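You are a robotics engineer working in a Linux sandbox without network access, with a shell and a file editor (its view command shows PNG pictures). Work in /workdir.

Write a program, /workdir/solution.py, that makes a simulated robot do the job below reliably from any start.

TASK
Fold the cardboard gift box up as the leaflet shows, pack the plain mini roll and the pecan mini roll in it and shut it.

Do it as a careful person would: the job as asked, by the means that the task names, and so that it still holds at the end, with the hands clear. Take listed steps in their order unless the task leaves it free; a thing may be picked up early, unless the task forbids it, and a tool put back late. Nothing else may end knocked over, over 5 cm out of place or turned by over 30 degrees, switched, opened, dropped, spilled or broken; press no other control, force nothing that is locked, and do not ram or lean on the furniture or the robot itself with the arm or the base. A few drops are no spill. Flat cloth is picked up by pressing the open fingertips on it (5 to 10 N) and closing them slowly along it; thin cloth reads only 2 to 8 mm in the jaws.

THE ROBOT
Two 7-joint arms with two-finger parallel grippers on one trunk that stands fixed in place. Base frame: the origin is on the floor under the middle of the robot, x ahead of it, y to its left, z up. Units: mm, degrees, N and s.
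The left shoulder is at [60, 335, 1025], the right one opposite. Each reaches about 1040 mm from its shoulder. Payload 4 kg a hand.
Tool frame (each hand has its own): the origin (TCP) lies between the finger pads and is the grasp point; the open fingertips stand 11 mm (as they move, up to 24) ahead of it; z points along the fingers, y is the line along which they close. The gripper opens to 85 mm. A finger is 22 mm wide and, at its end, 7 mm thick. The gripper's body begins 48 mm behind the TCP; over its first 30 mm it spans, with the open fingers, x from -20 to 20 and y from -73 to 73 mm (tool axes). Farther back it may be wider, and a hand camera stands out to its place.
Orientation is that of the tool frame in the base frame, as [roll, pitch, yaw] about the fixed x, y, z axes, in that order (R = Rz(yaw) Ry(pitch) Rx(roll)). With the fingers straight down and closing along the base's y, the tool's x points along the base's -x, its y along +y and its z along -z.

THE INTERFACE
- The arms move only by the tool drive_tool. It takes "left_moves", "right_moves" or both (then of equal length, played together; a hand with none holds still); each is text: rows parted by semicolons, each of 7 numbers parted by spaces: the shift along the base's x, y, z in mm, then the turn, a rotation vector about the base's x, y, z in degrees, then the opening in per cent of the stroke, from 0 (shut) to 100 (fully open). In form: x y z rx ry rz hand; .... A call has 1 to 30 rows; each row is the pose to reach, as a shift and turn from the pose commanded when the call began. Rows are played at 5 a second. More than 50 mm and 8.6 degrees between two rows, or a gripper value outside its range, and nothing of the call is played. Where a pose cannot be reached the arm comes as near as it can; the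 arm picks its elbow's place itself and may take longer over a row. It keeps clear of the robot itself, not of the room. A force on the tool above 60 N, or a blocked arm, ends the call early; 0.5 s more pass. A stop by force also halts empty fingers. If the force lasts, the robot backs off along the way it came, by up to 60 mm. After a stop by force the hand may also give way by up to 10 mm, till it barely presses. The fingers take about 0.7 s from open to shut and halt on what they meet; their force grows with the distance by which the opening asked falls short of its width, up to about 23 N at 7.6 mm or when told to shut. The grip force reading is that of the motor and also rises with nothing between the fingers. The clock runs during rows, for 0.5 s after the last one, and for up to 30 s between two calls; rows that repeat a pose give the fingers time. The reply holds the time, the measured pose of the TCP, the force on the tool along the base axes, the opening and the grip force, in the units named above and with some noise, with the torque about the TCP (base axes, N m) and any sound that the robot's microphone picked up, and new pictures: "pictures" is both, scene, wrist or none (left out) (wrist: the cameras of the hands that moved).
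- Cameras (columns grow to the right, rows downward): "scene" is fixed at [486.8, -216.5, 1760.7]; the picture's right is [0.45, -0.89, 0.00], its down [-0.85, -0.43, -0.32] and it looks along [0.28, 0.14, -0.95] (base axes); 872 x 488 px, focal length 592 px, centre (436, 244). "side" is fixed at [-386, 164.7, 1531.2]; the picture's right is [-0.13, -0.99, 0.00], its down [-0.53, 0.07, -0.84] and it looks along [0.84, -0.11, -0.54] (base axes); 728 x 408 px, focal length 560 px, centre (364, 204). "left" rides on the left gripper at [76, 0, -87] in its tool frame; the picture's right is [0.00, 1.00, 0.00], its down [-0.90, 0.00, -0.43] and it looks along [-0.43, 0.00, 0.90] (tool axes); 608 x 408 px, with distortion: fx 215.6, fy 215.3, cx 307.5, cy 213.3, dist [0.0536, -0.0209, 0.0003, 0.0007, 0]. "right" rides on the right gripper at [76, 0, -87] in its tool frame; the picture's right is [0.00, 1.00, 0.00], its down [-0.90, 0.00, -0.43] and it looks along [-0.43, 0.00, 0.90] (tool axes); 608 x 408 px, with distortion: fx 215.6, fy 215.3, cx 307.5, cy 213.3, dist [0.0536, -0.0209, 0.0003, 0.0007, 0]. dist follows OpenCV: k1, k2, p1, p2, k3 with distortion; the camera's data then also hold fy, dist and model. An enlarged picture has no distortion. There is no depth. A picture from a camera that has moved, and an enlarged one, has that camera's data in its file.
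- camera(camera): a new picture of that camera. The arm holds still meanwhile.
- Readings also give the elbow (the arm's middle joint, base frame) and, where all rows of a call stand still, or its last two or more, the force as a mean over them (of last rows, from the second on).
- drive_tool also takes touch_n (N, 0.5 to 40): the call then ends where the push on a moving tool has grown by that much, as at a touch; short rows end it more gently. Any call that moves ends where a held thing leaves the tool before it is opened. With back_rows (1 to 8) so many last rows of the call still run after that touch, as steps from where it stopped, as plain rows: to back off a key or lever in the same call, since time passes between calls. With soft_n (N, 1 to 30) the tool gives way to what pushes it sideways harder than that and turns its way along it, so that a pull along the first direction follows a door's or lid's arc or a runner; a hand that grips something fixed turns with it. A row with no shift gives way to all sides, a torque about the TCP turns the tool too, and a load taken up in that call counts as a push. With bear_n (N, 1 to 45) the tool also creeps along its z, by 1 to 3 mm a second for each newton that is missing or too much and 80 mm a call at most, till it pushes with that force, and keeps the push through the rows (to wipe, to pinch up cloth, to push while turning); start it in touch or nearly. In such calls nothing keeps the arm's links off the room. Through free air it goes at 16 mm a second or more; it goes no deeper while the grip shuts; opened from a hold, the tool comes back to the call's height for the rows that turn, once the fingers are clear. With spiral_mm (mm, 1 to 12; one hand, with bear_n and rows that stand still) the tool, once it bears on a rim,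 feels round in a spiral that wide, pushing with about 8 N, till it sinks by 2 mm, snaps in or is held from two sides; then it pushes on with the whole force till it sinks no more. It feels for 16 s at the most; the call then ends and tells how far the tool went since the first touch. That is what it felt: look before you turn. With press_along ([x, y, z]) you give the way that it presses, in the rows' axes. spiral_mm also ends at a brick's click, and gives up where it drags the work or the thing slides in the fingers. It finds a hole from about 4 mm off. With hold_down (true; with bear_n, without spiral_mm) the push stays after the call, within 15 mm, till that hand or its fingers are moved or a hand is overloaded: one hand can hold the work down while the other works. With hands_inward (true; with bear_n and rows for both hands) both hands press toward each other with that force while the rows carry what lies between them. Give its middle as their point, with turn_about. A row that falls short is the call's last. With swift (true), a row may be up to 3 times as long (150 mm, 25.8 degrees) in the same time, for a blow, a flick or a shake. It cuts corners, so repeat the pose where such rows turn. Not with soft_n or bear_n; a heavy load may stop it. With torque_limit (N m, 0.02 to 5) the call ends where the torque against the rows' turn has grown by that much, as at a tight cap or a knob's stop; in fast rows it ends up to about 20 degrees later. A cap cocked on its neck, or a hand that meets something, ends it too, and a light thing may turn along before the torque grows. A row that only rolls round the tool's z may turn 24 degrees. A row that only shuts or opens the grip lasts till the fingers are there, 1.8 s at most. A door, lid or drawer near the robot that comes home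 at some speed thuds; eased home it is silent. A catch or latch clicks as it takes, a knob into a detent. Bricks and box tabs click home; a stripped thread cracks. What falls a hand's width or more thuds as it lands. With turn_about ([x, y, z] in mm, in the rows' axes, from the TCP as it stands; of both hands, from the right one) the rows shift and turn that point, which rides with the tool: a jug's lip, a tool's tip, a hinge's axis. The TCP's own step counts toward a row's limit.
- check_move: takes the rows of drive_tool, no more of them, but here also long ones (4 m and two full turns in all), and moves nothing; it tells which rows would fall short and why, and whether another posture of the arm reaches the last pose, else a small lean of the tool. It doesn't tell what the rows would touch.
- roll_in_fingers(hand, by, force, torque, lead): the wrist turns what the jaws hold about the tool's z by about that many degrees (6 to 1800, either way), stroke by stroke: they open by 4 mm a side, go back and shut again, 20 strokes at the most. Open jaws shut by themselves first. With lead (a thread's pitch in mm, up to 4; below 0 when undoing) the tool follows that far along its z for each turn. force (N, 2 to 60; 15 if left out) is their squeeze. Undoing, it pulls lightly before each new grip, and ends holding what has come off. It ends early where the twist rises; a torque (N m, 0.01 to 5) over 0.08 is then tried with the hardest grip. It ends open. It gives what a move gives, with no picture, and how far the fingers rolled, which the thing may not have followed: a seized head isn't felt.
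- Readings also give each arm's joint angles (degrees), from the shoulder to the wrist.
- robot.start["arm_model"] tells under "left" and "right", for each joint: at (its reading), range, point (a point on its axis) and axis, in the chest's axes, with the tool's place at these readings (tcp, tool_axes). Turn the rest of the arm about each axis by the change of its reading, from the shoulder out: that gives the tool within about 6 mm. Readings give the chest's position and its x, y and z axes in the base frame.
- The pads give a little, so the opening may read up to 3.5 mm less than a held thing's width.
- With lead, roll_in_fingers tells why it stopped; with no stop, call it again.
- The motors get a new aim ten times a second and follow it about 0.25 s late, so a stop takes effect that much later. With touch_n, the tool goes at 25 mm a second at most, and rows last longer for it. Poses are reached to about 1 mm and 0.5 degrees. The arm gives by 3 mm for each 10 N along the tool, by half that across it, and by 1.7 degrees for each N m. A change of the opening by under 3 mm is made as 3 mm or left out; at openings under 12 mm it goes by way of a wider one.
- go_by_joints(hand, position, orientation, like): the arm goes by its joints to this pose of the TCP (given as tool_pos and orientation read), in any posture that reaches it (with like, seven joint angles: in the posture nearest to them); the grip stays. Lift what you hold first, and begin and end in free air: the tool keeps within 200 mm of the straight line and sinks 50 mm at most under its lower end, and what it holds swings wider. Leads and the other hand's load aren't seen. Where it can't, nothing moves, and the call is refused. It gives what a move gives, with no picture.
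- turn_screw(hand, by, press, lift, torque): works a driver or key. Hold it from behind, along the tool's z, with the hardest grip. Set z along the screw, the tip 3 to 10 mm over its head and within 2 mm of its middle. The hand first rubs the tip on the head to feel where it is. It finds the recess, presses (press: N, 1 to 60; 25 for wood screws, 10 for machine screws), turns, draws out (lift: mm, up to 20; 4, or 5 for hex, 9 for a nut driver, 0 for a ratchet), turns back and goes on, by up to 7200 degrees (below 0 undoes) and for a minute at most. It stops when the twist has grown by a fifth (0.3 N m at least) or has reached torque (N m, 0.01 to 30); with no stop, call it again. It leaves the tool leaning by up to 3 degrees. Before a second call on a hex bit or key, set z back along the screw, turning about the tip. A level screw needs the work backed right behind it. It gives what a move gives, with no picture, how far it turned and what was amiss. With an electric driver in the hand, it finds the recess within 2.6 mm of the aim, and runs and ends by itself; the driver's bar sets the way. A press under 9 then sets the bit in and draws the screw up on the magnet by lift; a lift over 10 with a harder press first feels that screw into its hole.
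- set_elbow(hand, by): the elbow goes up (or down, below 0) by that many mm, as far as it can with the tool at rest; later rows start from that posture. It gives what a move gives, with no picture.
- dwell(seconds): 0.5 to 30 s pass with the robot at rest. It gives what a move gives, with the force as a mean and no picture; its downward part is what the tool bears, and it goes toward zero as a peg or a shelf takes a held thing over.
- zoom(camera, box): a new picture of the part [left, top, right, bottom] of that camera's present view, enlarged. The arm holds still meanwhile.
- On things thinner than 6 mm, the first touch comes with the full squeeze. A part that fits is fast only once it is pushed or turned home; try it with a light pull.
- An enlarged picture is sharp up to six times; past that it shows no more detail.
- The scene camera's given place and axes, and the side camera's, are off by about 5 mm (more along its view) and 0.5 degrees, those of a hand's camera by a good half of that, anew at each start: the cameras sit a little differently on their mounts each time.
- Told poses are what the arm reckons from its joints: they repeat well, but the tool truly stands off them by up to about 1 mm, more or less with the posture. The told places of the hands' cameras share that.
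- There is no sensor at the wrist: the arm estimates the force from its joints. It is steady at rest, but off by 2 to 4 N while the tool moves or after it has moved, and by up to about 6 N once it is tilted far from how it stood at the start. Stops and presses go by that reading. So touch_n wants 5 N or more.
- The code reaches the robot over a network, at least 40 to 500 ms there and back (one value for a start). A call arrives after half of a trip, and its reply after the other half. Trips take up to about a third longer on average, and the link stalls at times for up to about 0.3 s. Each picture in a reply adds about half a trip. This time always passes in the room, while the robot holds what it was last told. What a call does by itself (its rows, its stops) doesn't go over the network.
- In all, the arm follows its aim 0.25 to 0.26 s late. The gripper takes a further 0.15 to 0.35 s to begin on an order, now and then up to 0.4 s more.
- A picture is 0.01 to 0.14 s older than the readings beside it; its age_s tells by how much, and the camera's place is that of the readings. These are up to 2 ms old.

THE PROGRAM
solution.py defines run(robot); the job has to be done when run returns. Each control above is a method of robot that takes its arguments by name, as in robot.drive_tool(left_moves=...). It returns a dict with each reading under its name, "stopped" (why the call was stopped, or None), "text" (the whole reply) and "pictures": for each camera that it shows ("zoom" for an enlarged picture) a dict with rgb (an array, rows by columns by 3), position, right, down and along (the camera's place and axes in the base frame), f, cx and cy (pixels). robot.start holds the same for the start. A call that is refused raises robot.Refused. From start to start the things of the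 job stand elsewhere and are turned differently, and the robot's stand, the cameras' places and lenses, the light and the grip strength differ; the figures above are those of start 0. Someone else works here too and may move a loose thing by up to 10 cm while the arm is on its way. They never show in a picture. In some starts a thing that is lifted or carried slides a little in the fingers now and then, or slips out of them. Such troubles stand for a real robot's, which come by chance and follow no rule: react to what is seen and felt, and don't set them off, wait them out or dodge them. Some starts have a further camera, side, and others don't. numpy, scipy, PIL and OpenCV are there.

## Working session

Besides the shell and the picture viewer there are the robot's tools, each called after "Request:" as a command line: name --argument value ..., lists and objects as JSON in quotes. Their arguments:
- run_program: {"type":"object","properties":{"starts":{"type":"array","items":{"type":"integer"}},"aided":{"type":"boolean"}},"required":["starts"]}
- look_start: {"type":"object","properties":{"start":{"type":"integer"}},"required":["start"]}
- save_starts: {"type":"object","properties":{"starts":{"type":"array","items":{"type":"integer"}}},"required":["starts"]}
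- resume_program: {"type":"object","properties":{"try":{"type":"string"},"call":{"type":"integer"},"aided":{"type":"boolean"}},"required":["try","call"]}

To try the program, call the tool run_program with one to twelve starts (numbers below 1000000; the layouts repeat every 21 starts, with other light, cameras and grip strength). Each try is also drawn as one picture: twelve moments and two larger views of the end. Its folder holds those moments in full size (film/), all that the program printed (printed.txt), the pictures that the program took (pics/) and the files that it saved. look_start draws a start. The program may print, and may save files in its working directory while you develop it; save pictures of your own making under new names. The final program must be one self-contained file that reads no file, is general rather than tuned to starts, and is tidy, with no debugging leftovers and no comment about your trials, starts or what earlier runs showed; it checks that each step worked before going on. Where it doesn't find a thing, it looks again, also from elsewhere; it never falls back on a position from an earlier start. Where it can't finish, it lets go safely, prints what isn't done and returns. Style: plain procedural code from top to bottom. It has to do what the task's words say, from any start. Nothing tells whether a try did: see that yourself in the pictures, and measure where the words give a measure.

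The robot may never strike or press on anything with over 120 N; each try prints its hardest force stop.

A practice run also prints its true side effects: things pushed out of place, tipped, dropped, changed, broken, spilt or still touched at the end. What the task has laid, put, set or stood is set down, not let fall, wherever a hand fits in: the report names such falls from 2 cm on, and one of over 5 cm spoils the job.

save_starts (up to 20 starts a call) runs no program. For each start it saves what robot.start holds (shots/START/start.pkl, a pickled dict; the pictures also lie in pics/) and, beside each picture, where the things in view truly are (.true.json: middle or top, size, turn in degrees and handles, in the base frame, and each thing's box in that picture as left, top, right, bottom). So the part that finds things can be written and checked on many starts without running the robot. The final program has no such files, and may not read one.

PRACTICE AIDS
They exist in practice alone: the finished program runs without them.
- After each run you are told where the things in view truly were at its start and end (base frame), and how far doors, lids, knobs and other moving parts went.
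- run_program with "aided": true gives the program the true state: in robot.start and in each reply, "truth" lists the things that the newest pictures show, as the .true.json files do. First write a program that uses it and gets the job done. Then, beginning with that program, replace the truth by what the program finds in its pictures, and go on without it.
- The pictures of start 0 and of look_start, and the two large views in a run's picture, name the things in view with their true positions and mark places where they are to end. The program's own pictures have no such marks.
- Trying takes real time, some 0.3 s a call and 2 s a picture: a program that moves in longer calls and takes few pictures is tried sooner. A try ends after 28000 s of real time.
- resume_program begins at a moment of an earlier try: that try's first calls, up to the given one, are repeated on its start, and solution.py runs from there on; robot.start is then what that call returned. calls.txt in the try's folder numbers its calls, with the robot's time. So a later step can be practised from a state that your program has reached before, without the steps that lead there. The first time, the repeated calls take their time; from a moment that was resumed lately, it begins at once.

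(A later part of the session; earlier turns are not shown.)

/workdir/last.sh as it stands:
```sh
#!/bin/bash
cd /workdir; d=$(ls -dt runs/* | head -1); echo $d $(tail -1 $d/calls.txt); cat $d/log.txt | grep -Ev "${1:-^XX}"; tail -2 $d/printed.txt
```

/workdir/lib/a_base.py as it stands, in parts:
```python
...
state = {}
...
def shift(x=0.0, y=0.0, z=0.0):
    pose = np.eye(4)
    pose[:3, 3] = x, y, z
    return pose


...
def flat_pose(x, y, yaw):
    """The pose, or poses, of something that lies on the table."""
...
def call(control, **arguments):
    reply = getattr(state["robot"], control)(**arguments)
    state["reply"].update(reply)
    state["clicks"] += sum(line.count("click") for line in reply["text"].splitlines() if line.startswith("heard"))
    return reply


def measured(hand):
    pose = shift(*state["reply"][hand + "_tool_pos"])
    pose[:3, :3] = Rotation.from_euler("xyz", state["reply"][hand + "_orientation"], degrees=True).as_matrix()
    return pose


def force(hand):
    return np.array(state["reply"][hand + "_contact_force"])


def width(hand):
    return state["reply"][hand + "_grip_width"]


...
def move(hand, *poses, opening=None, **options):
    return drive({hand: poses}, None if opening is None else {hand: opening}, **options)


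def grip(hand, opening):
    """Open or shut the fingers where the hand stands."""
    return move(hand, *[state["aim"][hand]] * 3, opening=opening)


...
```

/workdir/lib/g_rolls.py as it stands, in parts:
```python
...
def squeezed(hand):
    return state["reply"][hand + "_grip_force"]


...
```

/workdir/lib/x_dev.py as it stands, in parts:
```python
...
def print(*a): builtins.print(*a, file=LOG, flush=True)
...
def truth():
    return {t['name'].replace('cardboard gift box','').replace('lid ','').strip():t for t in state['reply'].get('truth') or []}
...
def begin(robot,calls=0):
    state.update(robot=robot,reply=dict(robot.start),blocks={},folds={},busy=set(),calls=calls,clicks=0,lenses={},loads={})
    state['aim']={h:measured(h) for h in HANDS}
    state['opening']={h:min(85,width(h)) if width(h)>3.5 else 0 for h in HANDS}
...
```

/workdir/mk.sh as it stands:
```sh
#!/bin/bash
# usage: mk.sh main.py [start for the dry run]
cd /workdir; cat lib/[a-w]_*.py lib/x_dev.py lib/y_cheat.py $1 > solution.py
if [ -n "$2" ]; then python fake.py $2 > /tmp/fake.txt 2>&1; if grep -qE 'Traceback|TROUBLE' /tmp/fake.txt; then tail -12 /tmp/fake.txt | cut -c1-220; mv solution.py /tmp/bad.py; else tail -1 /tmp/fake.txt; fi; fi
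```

Request:
resume_program --try "072_start17" --call 13

```text
start 17: the program ran to its end; ended at 77 s after 28 calls; force stops 0; side effects: gx plain broken; gx plain is still touched; picture: runs/076_start17/film.png
truly, at the start (base frame, mm): cardboard gift box middle [582.0, 95.0, 741.0], turned 69.0 degrees; plain mini roll middle [844.0, -72.0, 767.0], turned -60.0 degrees; cardboard gift box inside top [580.0, 95.0, 743.0], turned 69.0 degrees; pecan mini roll middle [923.0, -211.0, 767.0], turned -60.0 degrees; cardboard gift box right back ear middle [541.0, 227.0, 741.0], turned to 0.0 degrees (shut 90.0, open 0.0); cardboard gift box back wall middle [501.0, 126.0, 741.0], turned to -0.0 degrees (shut 90.0, open 0.0); cardboard gift box right lid wing middle [458.0, 247.0, 741.0], turned to 0.0 degrees (shut 90.0, open 0.0); cardboard gift box lid middle [426.0, 155.0, 741.0], turned to -0.0 degrees (shut 90.0, open 0.0); cardboard gift box right side middle [621.0, 196.0, 741.0], turned to 0.0 degrees (shut 90.0, open 0.0); cardboard gift box left side middle [542.0, -7.0, 741.0], turned to 0.0 degrees (shut 90.0, open 0.0); cardboard gift box left front ear middle [624.0, -38.0, 741.0], turned to -0.0 degrees (shut 90.0, open 0.0); cardboard gift box lid flap middle [354.0, 183.0, 741.0], turned to 0.0 degrees (shut 90.0, open 0.0); cardboard gift box left back ear middle [462.0, 25.0, 741.0], turned to 0.0 degrees (shut 90.0, open 0.0); cardboard gift box left lid wing middle [388.0, 65.0, 741.0], turned to 0.0 degrees (shut 90.0, open 0.0); cardboard gift box right front ear middle [702.0, 164.0, 741.0], turned to -0.0 degrees (shut 90.0, open 0.0); cardboard gift box front wall middle [662.0, 63.0, 741.0], turned to -0.0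 degrees (shut 90.0, open 0.0)
truly, at the end (base frame, mm): cardboard gift box middle [582.0, 95.0, 741.0], turned 69.0 degrees; plain mini roll middle [845.0, -73.0, 767.0], turned -60.0 degrees; cardboard gift box inside top [580.0, 95.0, 743.0], turned 69.0 degrees; pecan mini roll middle [923.0, -211.0, 767.0], turned -60.0 degrees; narrow serving board middle [884.0, -142.0, 744.0], turned -150.0 degrees; cardboard gift box inner wall middle [714.0, 43.0, 741.0], turned to -0.0 degrees (shut 90.0, open 0.0); cardboard gift box wall top middle [688.0, 53.0, 741.0], turned to -0.0 degrees (shut 90.0, open 0.0); cardboard gift box left front ear middle [624.0, -38.0, 741.0], turned to -0.0 degrees (shut 90.0, open 0.0); cardboard gift box front wall middle [662.0, 63.0, 741.0], turned to -0.0 degrees (shut 90.0, open 0.0); cardboard gift box right front ear middle [702.0, 164.0, 741.0], turned to -0.0 degrees (shut 90.0, open 0.0); cardboard gift box left side middle [542.0, -7.0, 741.0], turned to 0.0 degrees (shut 90.0, open 0.0); cardboard gift box right side middle [621.0, 196.0, 741.0], turned to 0.0 degrees (shut 90.0, open 0.0); leaflet middle [846.0, 295.0, 873.0], turned -47.0 degrees; cardboard gift box left back ear middle [462.0, 25.0, 741.0], turned to 0.0 degrees (shut 90.0, open 0.0); cardboard gift box back wall middle [501.0, 126.0, 741.0], turned to -0.0 degrees (shut 90.0, open 0.0); cardboard gift box right back ear middle [541.0, 227.0, 741.0], turned to 0.0 degrees (shut 90.0, open 0.0)
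truly, parts that move: cardboard gift box right back ear turns from 90 (shut) to 0 (open) degrees: 0 at the start, 0 to 0 on the way, 0 at the end; cardboard gift box back wall turns from 90 (shut) to 0 (open) degrees: -0 at the start, -0 to -0 on the way, -0 at the end; cardboard gift box right lid wing turns from 90 (shut) to 0 (open) degrees: 0 at the start, 0 to 0 on the way, 0 at the end; cardboard gift box lid turns from 90 (shut) to 0 (open) degrees: -0 at the start, -0 to -0 on the way, -0 at the end; cardboard gift box right side turns from 90 (shut) to 0 (open) degrees: 0 at the start, 0 to 0 on the way, 0 at the end; cardboard gift box left side turns from 90 (shut) to 0 (open) degrees: 0 at the start, 0 to 0 on the way, 0 at the end; cardboard gift box left front ear turns from 90 (shut) to 0 (open) degrees: -0 at the start, -0 to -0 on the way, -0 at the end; cardboard gift box lid flap turns from 90 (shut) to 0 (open) degrees: 0 at the start, 0 to 0 on the way, 0 at the end
```

```bash
cd /workdir && ./last.sh | cut -c1-330
```

```text
runs/076_start17 41 77.3 s dwell
direct
    STOP stopped in row 6 (left hand): the held thing left the tool; the commanded pose is now the measured o
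   36.5 (2.3, 37.3, 0.5) 37.3 0.6
direct
   36.5 (2.0, 36.5, 0.8) 36.5 0.6
direct
    STOP stopped in row 6 (left hand): the held thing left the tool; the commanded pose is now the measured o
   35 (2.3, 35.1, 0.1) 35.1 1.0
steps
   43 (2.0, 43.2, 0.1) 43.2 0.1
   39.8 (1.9, 40.5, 0.2) 40.5 0.0
   36.6 (1.9, 37.3, 0.0) 37.3 0.0
steps
   43 (2.3, 43.2, 0.1) 43.2 0.0
   39.8 (2.0, 40.5, 0.1) 40.5 0.2
   36.6 (1.9, 36.5, 0.5) 36.5 0.8
   33.4 (2.3, 32.4, 3.6) 32.4 3.0
direct
   34 (2.6, 33.5, 1.7) 33.5 1.7
```

```bash
cd /workdir && cat > src/e37.py <<'EOF'
def run(robot):
    begin(robot); h='left'; g=measured(h)
    def soft(w,n):
        t=state['reply']['time']
        r=move(h,*[shift(z=0.4*(k%2))@g for k in range(1,n+1)],opening=w); out=[(round(r['time']-t,1),width(h),squeezed(h))]
        for i in range(3):
            r=move(h,shift(z=0.4*(i%2))@g) if n==1 and i==2 else call('dwell',seconds=.5); out.append((round(r['time']-t,1),width(h),squeezed(h)))
        print('  ',w,n,out)
    for o,w,n in ((50,38.3,6),(50,37.5,6),(62,36,1),(50,32,6),(50,28,6)):
        grip(h,o); soft(w,n)
EOF
./mk.sh src/e37.py
```

```text
(no output)
```

Request:
resume_program --try "072_start17" --call 13

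```text
start 17: the program ran to its end; ended at 71 s after 25 calls; force stops 0; side effects: gx plain broken; gx plain is still touched; picture: runs/077_start17/film.png
truly, at the start (base frame, mm): cardboard gift box middle [582.0, 95.0, 741.0], turned 69.0 degrees; plain mini roll middle [844.0, -72.0, 767.0], turned -60.0 degrees; cardboard gift box inside top [580.0, 95.0, 743.0], turned 69.0 degrees; pecan mini roll middle [923.0, -211.0, 767.0], turned -60.0 degrees; cardboard gift box right back ear middle [541.0, 227.0, 741.0], turned to 0.0 degrees (shut 90.0, open 0.0); cardboard gift box back wall middle [501.0, 126.0, 741.0], turned to -0.0 degrees (shut 90.0, open 0.0); cardboard gift box right lid wing middle [458.0, 247.0, 741.0], turned to 0.0 degrees (shut 90.0, open 0.0); cardboard gift box lid middle [426.0, 155.0, 741.0], turned to -0.0 degrees (shut 90.0, open 0.0); cardboard gift box right side middle [621.0, 196.0, 741.0], turned to 0.0 degrees (shut 90.0, open 0.0); cardboard gift box left side middle [542.0, -7.0, 741.0], turned to 0.0 degrees (shut 90.0, open 0.0); cardboard gift box left front ear middle [624.0, -38.0, 741.0], turned to -0.0 degrees (shut 90.0, open 0.0); cardboard gift box lid flap middle [354.0, 183.0, 741.0], turned to 0.0 degrees (shut 90.0, open 0.0); cardboard gift box left back ear middle [462.0, 25.0, 741.0], turned to 0.0 degrees (shut 90.0, open 0.0); cardboard gift box left lid wing middle [388.0, 65.0, 741.0], turned to 0.0 degrees (shut 90.0, open 0.0); cardboard gift box right front ear middle [702.0, 164.0, 741.0], turned to -0.0 degrees (shut 90.0, open 0.0); cardboard gift box front wall middle [662.0, 63.0, 741.0], turned to -0.0 degrees (shut 90.0, open 0.0)
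truly, at the end (base frame, mm): cardboard gift box middle [582.0, 95.0, 741.0], turned 69.0 degrees; plain mini roll middle [845.0, -73.0, 767.0], turned -60.0 degrees; cardboard gift box inside top [580.0, 95.0, 743.0], turned 69.0 degrees; pecan mini roll middle [923.0, -211.0, 767.0], turned -60.0 degrees; narrow serving board middle [883.0, -142.0, 744.0], turned -150.0 degrees; cardboard gift box inner wall middle [714.0, 43.0, 741.0], turned to -0.0 degrees (shut 90.0, open 0.0); cardboard gift box wall top middle [688.0, 53.0, 741.0], turned to -0.0 degrees (shut 90.0, open 0.0); cardboard gift box left front ear middle [624.0, -38.0, 741.0], turned to -0.0 degrees (shut 90.0, open 0.0); cardboard gift box front wall middle [662.0, 63.0, 741.0], turned to -0.0 degrees (shut 90.0, open 0.0); cardboard gift box right front ear middle [702.0, 164.0, 741.0], turned to -0.0 degrees (shut 90.0, open 0.0); cardboard gift box left side middle [542.0, -7.0, 741.0], turned to 0.0 degrees (shut 90.0, open 0.0); cardboard gift box right side middle [621.0, 196.0, 741.0], turned to 0.0 degrees (shut 90.0, open 0.0); leaflet middle [846.0, 295.0, 873.0], turned -47.0 degrees; cardboard gift box left back ear middle [462.0, 25.0, 741.0], turned to 0.0 degrees (shut 90.0, open 0.0); cardboard gift box back wall middle [501.0, 126.0, 741.0], turned to -0.0 degrees (shut 90.0, open 0.0); cardboard gift box right back ear middle [541.0, 227.0, 741.0], turned to 0.0 degrees (shut 90.0, open 0.0)
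truly, parts that move: cardboard gift box right back ear turns from 90 (shut) to 0 (open) degrees: 0 at the start, 0 to 0 on the way, 0 at the end; cardboard gift box back wall turns from 90 (shut) to 0 (open) degrees: -0 at the start, -0 to -0 on the way, -0 at the end; cardboard gift box right lid wing turns from 90 (shut) to 0 (open) degrees: 0 at the start, 0 to 0 on the way, 0 at the end; cardboard gift box lid turns from 90 (shut) to 0 (open) degrees: -0 at the start, -0 to -0 on the way, -0 at the end; cardboard gift box right side turns from 90 (shut) to 0 (open) degrees: 0 at the start, 0 to 0 on the way, 0 at the end; cardboard gift box left side turns from 90 (shut) to 0 (open) degrees: 0 at the start, 0 to 0 on the way, 0 at the end; cardboard gift box left front ear turns from 90 (shut) to 0 (open) degrees: -0 at the start, -0 to -0 on the way, -0 at the end; cardboard gift box lid flap turns from 90 (shut) to 0 (open) degrees: 0 at the start, 0 to 0 on the way, 0 at the end
```

```bash
cd /workdir && ./last.sh | cut -c1-330
```

```text
runs/077_start17 38 70.9 s dwell
   38.3 6 [(2.3, 37.5, 1.4), (3.6, 37.5, 1.3), (4.8, 37.5, 1.5), (6.0, 37.5, 1.7)]
   37.5 6 [(2.5, 36.7, 2.4), (3.7, 36.7, 1.8), (5.0, 36.7, 2.2), (6.2, 36.7, 1.8)]
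    STOP stopped in row 1 (left hand): the held thing left the tool; the commanded pose is now the measured o
   36 1 [(2.4, 36.5, 0.2), (3.6, 36.7, 0.5), (4.8, 36.5, 0.4), (5.8, 36.5, 1.0)]
   32 6 [(3.3, 31.6, 4.2), (4.5, 31.6, 3.9), (5.7, 31.6, 4.7), (7.0, 31.6, 4.9)]
   28 6 [(3.0, 30.0, 8.2), (4.3, 30.0, 8.1), (5.5, 30.0, 8.2), (6.7, 30.0, 7.4)]
```

```bash
cd /workdir && cat > src/e37.py <<'EOF'
def run(robot):
    begin(robot); h='left'; g=measured(h); ax=flat_pose(0,0,-60)[:3,0]
    def soft(w,n):
        t=state['reply']['time']
        r=move(h,*[shift(*(ax*2.5*(k%2)))@g for k in range(1,n+1)],opening=w); out=[(round(r['time']-t,1),width(h),squeezed(h))]
        for i in range(2):
            r=call('dwell',seconds=.5); out.append((round(r['time']-t,1),width(h),squeezed(h)))
        print('  ',w,n,out)
    for o,w,n in ((50,36,8),(50,35,8),(50,35,2),(50,33,8)):
        grip(h,o); soft(w,n)
EOF
./mk.sh src/e37.py
```

```text
(no output)
```

Request:
resume_program --try "072_start17" --call 13

```text
start 17: the program ran to its end; ended at 55 s after 16 calls; force stops 0; side effects: gx plain broken; gx plain is still touched; picture: runs/078_start17/film.png
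truly, at the start (base frame, mm): cardboard gift box middle [582.0, 95.0, 741.0], turned 69.0 degrees; plain mini roll middle [844.0, -72.0, 767.0], turned -60.0 degrees; cardboard gift box inside top [580.0, 95.0, 743.0], turned 69.0 degrees; pecan mini roll middle [923.0, -211.0, 767.0], turned -60.0 degrees; cardboard gift box right back ear middle [541.0, 227.0, 741.0], turned to 0.0 degrees (shut 90.0, open 0.0); cardboard gift box back wall middle [501.0, 126.0, 741.0], turned to -0.0 degrees (shut 90.0, open 0.0); cardboard gift box right lid wing middle [458.0, 247.0, 741.0], turned to 0.0 degrees (shut 90.0, open 0.0); cardboard gift box lid middle [426.0, 155.0, 741.0], turned to -0.0 degrees (shut 90.0, open 0.0); cardboard gift box right side middle [621.0, 196.0, 741.0], turned to 0.0 degrees (shut 90.0, open 0.0); cardboard gift box left side middle [542.0, -7.0, 741.0], turned to 0.0 degrees (shut 90.0, open 0.0); cardboard gift box left front ear middle [624.0, -38.0, 741.0], turned to -0.0 degrees (shut 90.0, open 0.0); cardboard gift box lid flap middle [354.0, 183.0, 741.0], turned to 0.0 degrees (shut 90.0, open 0.0); cardboard gift box left back ear middle [462.0, 25.0, 741.0], turned to 0.0 degrees (shut 90.0, open 0.0); cardboard gift box left lid wing middle [388.0, 65.0, 741.0], turned to 0.0 degrees (shut 90.0, open 0.0); cardboard gift box right front ear middle [702.0, 164.0, 741.0], turned to -0.0 degrees (shut 90.0, open 0.0); cardboard gift box front wall middle [662.0, 63.0, 741.0], turned to -0.0 degrees (shut 90.0, open 0.0)
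truly, at the end (base frame, mm): cardboard gift box middle [582.0, 95.0, 741.0], turned 69.0 degrees; plain mini roll middle [845.0, -73.0, 767.0], turned -60.0 degrees; cardboard gift box inside top [580.0, 95.0, 743.0], turned 69.0 degrees; pecan mini roll middle [923.0, -211.0, 767.0], turned -60.0 degrees; narrow serving board middle [883.0, -142.0, 744.0], turned -150.0 degrees; cardboard gift box inner wall middle [714.0, 43.0, 741.0], turned to -0.0 degrees (shut 90.0, open 0.0); cardboard gift box wall top middle [688.0, 53.0, 741.0], turned to -0.0 degrees (shut 90.0, open 0.0); cardboard gift box left front ear middle [624.0, -38.0, 741.0], turned to -0.0 degrees (shut 90.0, open 0.0); cardboard gift box front wall middle [662.0, 63.0, 741.0], turned to -0.0 degrees (shut 90.0, open 0.0); cardboard gift box right front ear middle [702.0, 164.0, 741.0], turned to -0.0 degrees (shut 90.0, open 0.0); cardboard gift box left side middle [542.0, -7.0, 741.0], turned to 0.0 degrees (shut 90.0, open 0.0); cardboard gift box right side middle [621.0, 196.0, 741.0], turned to 0.0 degrees (shut 90.0, open 0.0); leaflet middle [846.0, 295.0, 873.0], turned -47.0 degrees; cardboard gift box left back ear middle [462.0, 25.0, 741.0], turned to 0.0 degrees (shut 90.0, open 0.0); cardboard gift box back wall middle [501.0, 126.0, 741.0], turned to -0.0 degrees (shut 90.0, open 0.0); cardboard gift box right back ear middle [541.0, 227.0, 741.0], turned to 0.0 degrees (shut 90.0, open 0.0)
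truly, parts that move: cardboard gift box right back ear turns from 90 (shut) to 0 (open) degrees: 0 at the start, 0 to 0 on the way, 0 at the end; cardboard gift box back wall turns from 90 (shut) to 0 (open) degrees: -0 at the start, -0 to -0 on the way, -0 at the end; cardboard gift box right lid wing turns from 90 (shut) to 0 (open) degrees: 0 at the start, 0 to 0 on the way, 0 at the end; cardboard gift box lid turns from 90 (shut) to 0 (open) degrees: -0 at the start, -0 to -0 on the way, -0 at the end; cardboard gift box right side turns from 90 (shut) to 0 (open) degrees: 0 at the start, 0 to 0 on the way, 0 at the end; cardboard gift box left side turns from 90 (shut) to 0 (open) degrees: 0 at the start, 0 to 0 on the way, 0 at the end; cardboard gift box left front ear turns from 90 (shut) to 0 (open) degrees: -0 at the start, -0 to -0 on the way, -0 at the end; cardboard gift box lid flap turns from 90 (shut) to 0 (open) degrees: 0 at the start, 0 to 0 on the way, 0 at the end
```

```bash
cd /workdir && ./last.sh | cut -c1-330
```

```text
runs/078_start17 29 54.9 s dwell
    STOP stopped in row 8 (left hand): the held thing left the tool; the commanded pose is now the measured o
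   36 8 [(2.3, 36.5, 0.1), (3.5, 36.5, 0.8), (4.7, 36.5, 0.9)]
   35 8 [(2.4, 34.3, 1.6), (3.6, 34.8, 1.3), (4.9, 34.8, 1.2)]
   35 2 [(1.6, 34.3, 2.0), (2.8, 34.3, 1.5), (4.1, 34.3, 1.7)]
    STOP stopped in row 8 (left hand): the held thing left the tool; the commanded pose is now the measured o
   33 8 [(2.0, 33.2, 0.8), (3.2, 33.2, 1.1), (4.5, 33.2, 1.0)]
```

```bash
cd /workdir && cat > src/e37.py <<'EOF'
def run(robot):
    begin(robot); h='left'; g=measured(h); ax=flat_pose(0,0,-60)[:3,0]
    grip(h,62); call('camera',camera=h)
    r=move(h,shift(*(ax*2.5))@g,opening=35); print(r['time'],width(h),squeezed(h))
    for i in range(9): r=call('camera',camera=h); print(r['pictures'][h].get('age_s'),[k for k in r if k!='pictures'])
    r=call('dwell',seconds=.5); print(r['time'],width(h),squeezed(h)); call('camera',camera=h)
    r=call('check_move',left_moves='0 0 0 0 0 0 50'); print(r.keys())
EOF
./mk.sh src/e37.py
```

```text
(no output)
```

Request:
resume_program --try "072_start17" --call 13

```text
start 17: the program ran to its end; ended at 39 s after 15 calls; force stops 0; side effects: gx plain broken; gx plain is still touched; picture: runs/079_start17/film.png
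truly, at the start (base frame, mm): cardboard gift box middle [582.0, 95.0, 741.0], turned 69.0 degrees; plain mini roll middle [844.0, -72.0, 767.0], turned -60.0 degrees; cardboard gift box inside top [580.0, 95.0, 743.0], turned 69.0 degrees; pecan mini roll middle [923.0, -211.0, 767.0], turned -60.0 degrees; cardboard gift box right back ear middle [541.0, 227.0, 741.0], turned to 0.0 degrees (shut 90.0, open 0.0); cardboard gift box back wall middle [501.0, 126.0, 741.0], turned to -0.0 degrees (shut 90.0, open 0.0); cardboard gift box right lid wing middle [458.0, 247.0, 741.0], turned to 0.0 degrees (shut 90.0, open 0.0); cardboard gift box lid middle [426.0, 155.0, 741.0], turned to -0.0 degrees (shut 90.0, open 0.0); cardboard gift box right side middle [621.0, 196.0, 741.0], turned to 0.0 degrees (shut 90.0, open 0.0); cardboard gift box left side middle [542.0, -7.0, 741.0], turned to 0.0 degrees (shut 90.0, open 0.0); cardboard gift box left front ear middle [624.0, -38.0, 741.0], turned to -0.0 degrees (shut 90.0, open 0.0); cardboard gift box lid flap middle [354.0, 183.0, 741.0], turned to 0.0 degrees (shut 90.0, open 0.0); cardboard gift box left back ear middle [462.0, 25.0, 741.0], turned to 0.0 degrees (shut 90.0, open 0.0); cardboard gift box left lid wing middle [388.0, 65.0, 741.0], turned to 0.0 degrees (shut 90.0, open 0.0); cardboard gift box right front ear middle [702.0, 164.0, 741.0], turned to -0.0 degrees (shut 90.0, open 0.0); cardboard gift box front wall middle [662.0, 63.0, 741.0], turned to -0.0 degrees (shut 90.0, open 0.0)
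truly, at the end (base frame, mm): cardboard gift box middle [582.0, 95.0, 741.0], turned 69.0 degrees; plain mini roll middle [844.0, -72.0, 767.0], turned -60.0 degrees; cardboard gift box inside top [580.0, 95.0, 743.0], turned 69.0 degrees; pecan mini roll middle [923.0, -211.0, 767.0], turned -60.0 degrees; narrow serving board middle [883.0, -141.0, 744.0], turned -150.0 degrees; cardboard gift box inner wall middle [714.0, 43.0, 741.0], turned to -0.0 degrees (shut 90.0, open 0.0); cardboard gift box wall top middle [688.0, 53.0, 741.0], turned to -0.0 degrees (shut 90.0, open 0.0); cardboard gift box left front ear middle [624.0, -38.0, 741.0], turned to -0.0 degrees (shut 90.0, open 0.0); cardboard gift box front wall middle [662.0, 63.0, 741.0], turned to -0.0 degrees (shut 90.0, open 0.0); cardboard gift box right front ear middle [702.0, 164.0, 741.0], turned to -0.0 degrees (shut 90.0, open 0.0); cardboard gift box left side middle [542.0, -7.0, 741.0], turned to 0.0 degrees (shut 90.0, open 0.0); cardboard gift box right side middle [621.0, 196.0, 741.0], turned to 0.0 degrees (shut 90.0, open 0.0); leaflet middle [846.0, 295.0, 873.0], turned -47.0 degrees; cardboard gift box left back ear middle [462.0, 25.0, 741.0], turned to 0.0 degrees (shut 90.0, open 0.0); cardboard gift box back wall middle [501.0, 126.0, 741.0], turned to -0.0 degrees (shut 90.0, open 0.0); cardboard gift box right back ear middle [541.0, 227.0, 741.0], turned to 0.0 degrees (shut 90.0, open 0.0)
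truly, parts that move: cardboard gift box right back ear turns from 90 (shut) to 0 (open) degrees: 0 at the start, 0 to 0 on the way, 0 at the end; cardboard gift box back wall turns from 90 (shut) to 0 (open) degrees: -0 at the start, -0 to -0 on the way, -0 at the end; cardboard gift box right lid wing turns from 90 (shut) to 0 (open) degrees: 0 at the start, 0 to 0 on the way, 0 at the end; cardboard gift box lid turns from 90 (shut) to 0 (open) degrees: -0 at the start, -0 to -0 on the way, -0 at the end; cardboard gift box right side turns from 90 (shut) to 0 (open) degrees: 0 at the start, 0 to 0 on the way, 0 at the end; cardboard gift box left side turns from 90 (shut) to 0 (open) degrees: 0 at the start, 0 to 0 on the way, 0 at the end; cardboard gift box left front ear turns from 90 (shut) to 0 (open) degrees: -0 at the start, -0 to -0 on the way, -0 at the end; cardboard gift box lid flap turns from 90 (shut) to 0 (open) degrees: 0 at the start, 0 to 0 on the way, 0 at the end
```

```bash
cd /workdir && ./last.sh | cut -c1-200; d=$(ls -dt runs/* | head -1); tail -15 $d/calls.txt | tr '\n' '|'; python - $d <<'EOF'
import sys,glob
from PIL import Image
F=sorted(glob.glob(sys.argv[1]+'/pics/*left.png'))[-11:]
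o=Image.new('RGB',(4*330,3*240))
for i,f in enumerate(F): o.paste(Image.open(f).crop((252,205,362,285)).resize((330,240),Image.BICUBIC),(i%4*330,i//4*240))
o.save('my/z1.png')
EOF
```

```text
runs/079_start17 28 38.4 s check_move
33.4 31.3 19.2
0.084 ['stopped', 'text', 'taken']
0.099 ['stopped', 'text', 'taken']
0.091 ['stopped', 'text', 'taken']
0.083 ['stopped', 'text', 'taken']
0.098 ['stopped', 'text', 'taken']
0.089 ['stopped', 'text', 'taken']
0.071 ['stopped', 'text', 'taken']
0.086 ['stopped', 'text', 'taken']
0.078 ['stopped', 'text', 'taken']
37.8 35.6 0.5
dict_keys(['stopped', 'text', 'every row is in reach', 'pictures'])
14 31.6 s drive_tool|15 31.8 s camera|16 33.4 s drive_tool|17 33.6 s camera|18 34.0 s camera|19 34.3 s camera|20 34.7 s camera|21 35.0 s camera|22 35.4 s camera|23 35.8 s camera|24 36.1 s camera|25 36.5 s camera|26 37.8 s dwell|27 38.1 s camera|28 38.4 s check_move|
```

View /workdir/my/z1.png

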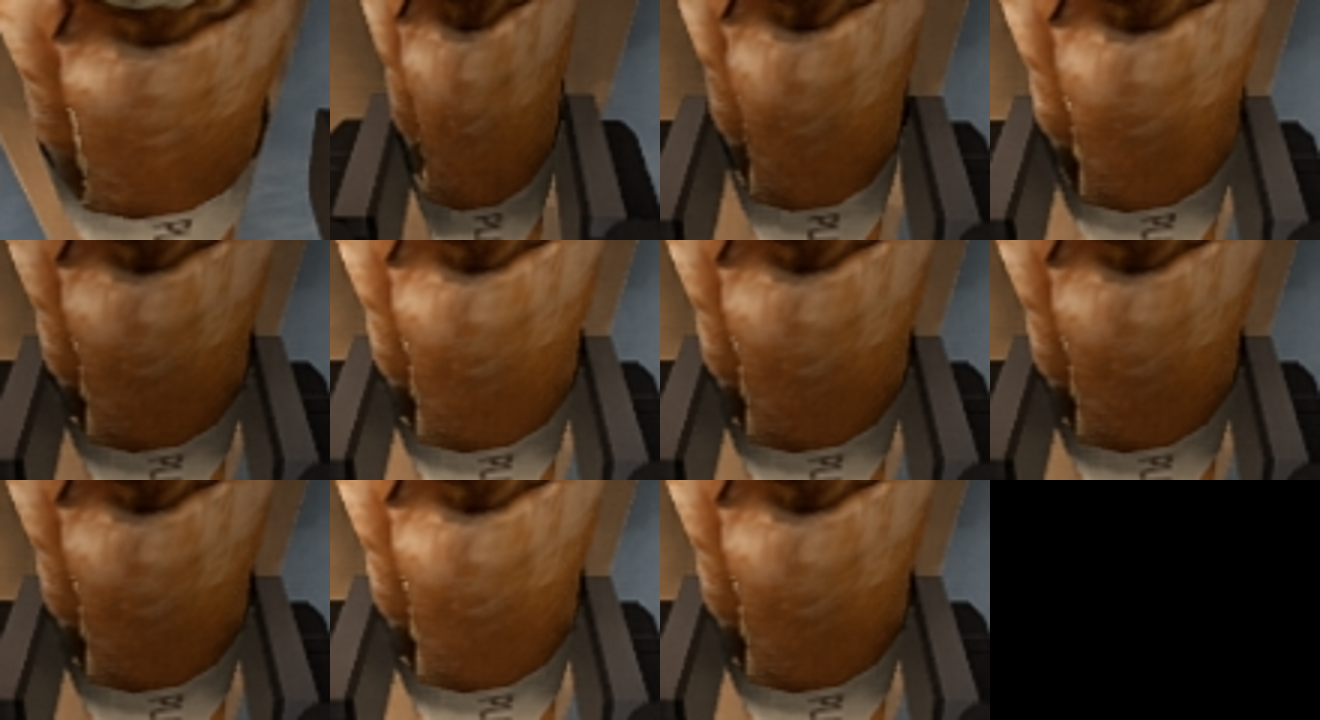

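```bash
cd /workdir && cat > src/e37.py <<'EOF'
def run(robot):
    begin(robot); h='left'; g=measured(h); ax=flat_pose(0,0,-60)[:3,0]
    def watch(tag,r,t):
        out=[(round(r['time']-t,1),width(h),squeezed(h))]
        for i in range(2):
            r=call('dwell',seconds=.5); out.append((round(r['time']-t,1),width(h),squeezed(h)))
        print('  ',tag,out)
    # wedge on with the jaws already set
    move(h,shift(z=22)@g,opening=50); grip(h,37); t=state['reply']['time']; f=force(h)
    watch('wedge',move(h,g,step=2),t); print(force(h)-f)
    t=state['reply']['time']; watch('lift',move(h,shift(z=15)@g,step=4),t); call('camera',camera=h); print(truth()['plain mini roll']['centre']); move(h,g,step=4)
    for seq in ((34,37.2),(34,34,37.2),(33,36.2),(33,33,36.2)):
        grip(h,46); move(h,shift(z=7*len(seq))@g); t=state['reply']['time']
        watch(seq,move(h,*[shift(z=7*k)@g for k in range(len(seq))][::-1],opening=list(seq)),t)
EOF
./mk.sh src/e37.py
```

```text
(no output)
```

Request:
resume_program --try "072_start17" --call 13 --aided true

```text
start 17: the program ran to its end; ended at 73 s after 30 calls; force stops 0; side effects: gx plain broken; gx plain is still touched; picture: runs/080_start17/film.png
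truly, at the start (base frame, mm): cardboard gift box middle [582.0, 95.0, 741.0], turned 69.0 degrees; plain mini roll middle [844.0, -72.0, 767.0], turned -60.0 degrees; cardboard gift box inside top [580.0, 95.0, 743.0], turned 69.0 degrees; pecan mini roll middle [923.0, -211.0, 767.0], turned -60.0 degrees; cardboard gift box right back ear middle [541.0, 227.0, 741.0], turned to 0.0 degrees (shut 90.0, open 0.0); cardboard gift box back wall middle [501.0, 126.0, 741.0], turned to -0.0 degrees (shut 90.0, open 0.0); cardboard gift box right lid wing middle [458.0, 247.0, 741.0], turned to 0.0 degrees (shut 90.0, open 0.0); cardboard gift box lid middle [426.0, 155.0, 741.0], turned to -0.0 degrees (shut 90.0, open 0.0); cardboard gift box right side middle [621.0, 196.0, 741.0], turned to 0.0 degrees (shut 90.0, open 0.0); cardboard gift box left side middle [542.0, -7.0, 741.0], turned to 0.0 degrees (shut 90.0, open 0.0); cardboard gift box left front ear middle [624.0, -38.0, 741.0], turned to -0.0 degrees (shut 90.0, open 0.0); cardboard gift box lid flap middle [354.0, 183.0, 741.0], turned to 0.0 degrees (shut 90.0, open 0.0); cardboard gift box left back ear middle [462.0, 25.0, 741.0], turned to 0.0 degrees (shut 90.0, open 0.0); cardboard gift box left lid wing middle [388.0, 65.0, 741.0], turned to 0.0 degrees (shut 90.0, open 0.0); cardboard gift box right front ear middle [702.0, 164.0, 741.0], turned to -0.0 degrees (shut 90.0, open 0.0); cardboard gift box front wall middle [662.0, 63.0, 741.0], turned to -0.0 degrees (shut 90.0, open 0.0)
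truly, at the end (base frame, mm): cardboard gift box middle [582.0, 95.0, 741.0], turned 69.0 degrees; plain mini roll middle [849.0, -80.0, 767.0], turned -60.0 degrees; cardboard gift box inside top [580.0, 95.0, 743.0], turned 69.0 degrees; pecan mini roll middle [926.0, -212.0, 767.0], turned -61.0 degrees; narrow serving board middle [887.0, -142.0, 744.0], turned -151.0 degrees; cardboard gift box inner wall middle [714.0, 43.0, 741.0], turned to -0.0 degrees (shut 90.0, open 0.0); cardboard gift box wall top middle [688.0, 53.0, 741.0], turned to -0.0 degrees (shut 90.0, open 0.0); cardboard gift box left front ear middle [624.0, -38.0, 741.0], turned to -0.0 degrees (shut 90.0, open 0.0); cardboard gift box front wall middle [662.0, 63.0, 741.0], turned to -0.0 degrees (shut 90.0, open 0.0); cardboard gift box right front ear middle [702.0, 164.0, 741.0], turned to -0.0 degrees (shut 90.0, open 0.0); cardboard gift box left side middle [542.0, -7.0, 741.0], turned to 0.0 degrees (shut 90.0, open 0.0); cardboard gift box right side middle [621.0, 196.0, 741.0], turned to 0.0 degrees (shut 90.0, open 0.0); leaflet middle [846.0, 295.0, 873.0], turned -47.0 degrees; cardboard gift box left back ear middle [462.0, 25.0, 741.0], turned to 0.0 degrees (shut 90.0, open 0.0); cardboard gift box back wall middle [501.0, 126.0, 741.0], turned to -0.0 degrees (shut 90.0, open 0.0); cardboard gift box right back ear middle [541.0, 227.0, 741.0], turned to 0.0 degrees (shut 90.0, open 0.0)
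truly, parts that move: cardboard gift box right back ear turns from 90 (shut) to 0 (open) degrees: 0 at the start, 0 to 0 on the way, 0 at the end; cardboard gift box back wall turns from 90 (shut) to 0 (open) degrees: -0 at the start, -0 to -0 on the way, -0 at the end; cardboard gift box right lid wing turns from 90 (shut) to 0 (open) degrees: 0 at the start, 0 to 0 on the way, 0 at the end; cardboard gift box lid turns from 90 (shut) to 0 (open) degrees: -0 at the start, -0 to -0 on the way, -0 at the end; cardboard gift box right side turns from 90 (shut) to 0 (open) degrees: 0 at the start, 0 to 0 on the way, 0 at the end; cardboard gift box left side turns from 90 (shut) to 0 (open) degrees: 0 at the start, 0 to 0 on the way, 0 at the end; cardboard gift box left front ear turns from 90 (shut) to 0 (open) degrees: -0 at the start, -0 to -0 on the way, -0 at the end; cardboard gift box lid flap turns from 90 (shut) to 0 (open) degrees: 0 at the start, 0 to 0 on the way, 0 at the end
```

```bash
cd /workdir && ./last.sh | cut -c1-200
```

```text
runs/080_start17 43 72.4 s dwell
   wedge [(3.0, 37.5, 3.2), (4.2, 37.5, 2.4), (5.4, 37.5, 2.3)]
[ 1.8 -0.2  5.3]
   lift [(1.6, 37.3, 1.2), (2.8, 37.3, 1.5), (4.0, 37.3, 1.4)]
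[845.0, -70.0, 778.0]
   (34, 37.2) [(1.8, 37.3, 6.8), (3.0, 37.5, 1.1), (4.2, 37.5, 1.0)]
   (34, 34, 37.2) [(2.1, 38.9, 0.5), (3.3, 36.7, 1.6), (4.5, 36.7, 2.8)]
   (33, 36.2) [(1.7, 45.9, 0.0), (2.9, 38.3, 0.0), (4.2, 36.7, 0.6)]
   (33, 33, 36.2) [(1.8, 36.5, 0.8), (3.1, 36.5, 1.0), (4.3, 36.5, 0.8)]
```

```bash
cd /workdir; ls; ls lib src; wc -l lib/*.py; cat mk.sh all.sh last.sh
```

```text
all.sh
fake.py
last.sh
lib
log.txt
mk.sh
my
old
pics
runs
shots
solution.py
src
start0
t_room.py
lib:
a_base.py
b_box.py
c_room.py
d_sight.py
e_plan.py
f_ops.py
g_rolls.py
x_dev.py
y_cheat.py

src:
e1.py
e10.py
e11.py
e12.py
e13.py
e14.py
e15.py
e16.py
e17.py
e18.py
e19.py
e2.py
e20.py
e21.py
e22.py
e23.py
e24.py
e25.py
e26.py
e27.py
e28.py
e29.py
e3.py
e30.py
e31.py
e32.py
e33.py
e34.py
e35.py
e36.py
e37.py
e4.py
e5.py
e6.py
e7.py
e8.py
e9.py
xfold.py
xkin.py
xlib.py
  343 lib/a_base.py
   61 lib/b_box.py
  165 lib/c_room.py
  125 lib/d_sight.py
  260 lib/e_plan.py
  252 lib/f_ops.py
  128 lib/g_rolls.py
   58 lib/x_dev.py
   25 lib/y_cheat.py
 1417 total
#!/bin/bash
# usage: mk.sh main.py [start for the dry run]
cd /workdir; cat lib/[a-w]_*.py lib/x_dev.py lib/y_cheat.py $1 > solution.py
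if [ -n "$2" ]; then python fake.py $2 > /tmp/fake.txt 2>&1; if grep -qE 'Traceback|TROUBLE' /tmp/fake.txt; then tail -12 /tmp/fake.txt | cut -c1-220; mv solution.py /tmp/bad.py; else tail -1 /tmp/fake.txt; fi; fi
#!/bin/bash
# dry run of solution.py on layouts; compact summary
cd /workdir; L=${@:-$(seq 0 20)}
echo $L | tr ' ' '\n' | OMP_NUM_THREADS=1 OPENBLAS_NUM_THREADS=1 xargs -P2 -I{} sh -c 'python fake.py {} > /tmp/f{}.txt 2>&1'
python - $L <<'PY'
import sys,re
for n in sys.argv[1:]:
    out=[];T=open(f'/tmp/f{n}.txt').read()
    for b in T.split('== ')[1:]:
        P=[l for l in b.split('\n') if l.startswith('PLAN')]
        out.append('%s%s%s'%('*'*(len(P)-1),P[-1].split()[1].split('.')[0],re.search('left|right',P[-1])[0][0]) if P else '--')
    print(n,' '.join(out),'|',' '.join(l[:90] for l in T.split('\n') if re.match('TROUBLE|.*Error',l)),T.strip().split('\n')[-1].split('calls')[-1])
PY
#!/bin/bash
cd /workdir; d=$(ls -dt runs/* | head -1); echo $d $(tail -1 $d/calls.txt); cat $d/log.txt | grep -Ev "${1:-^XX}"; tail -2 $d/printed.txt
```

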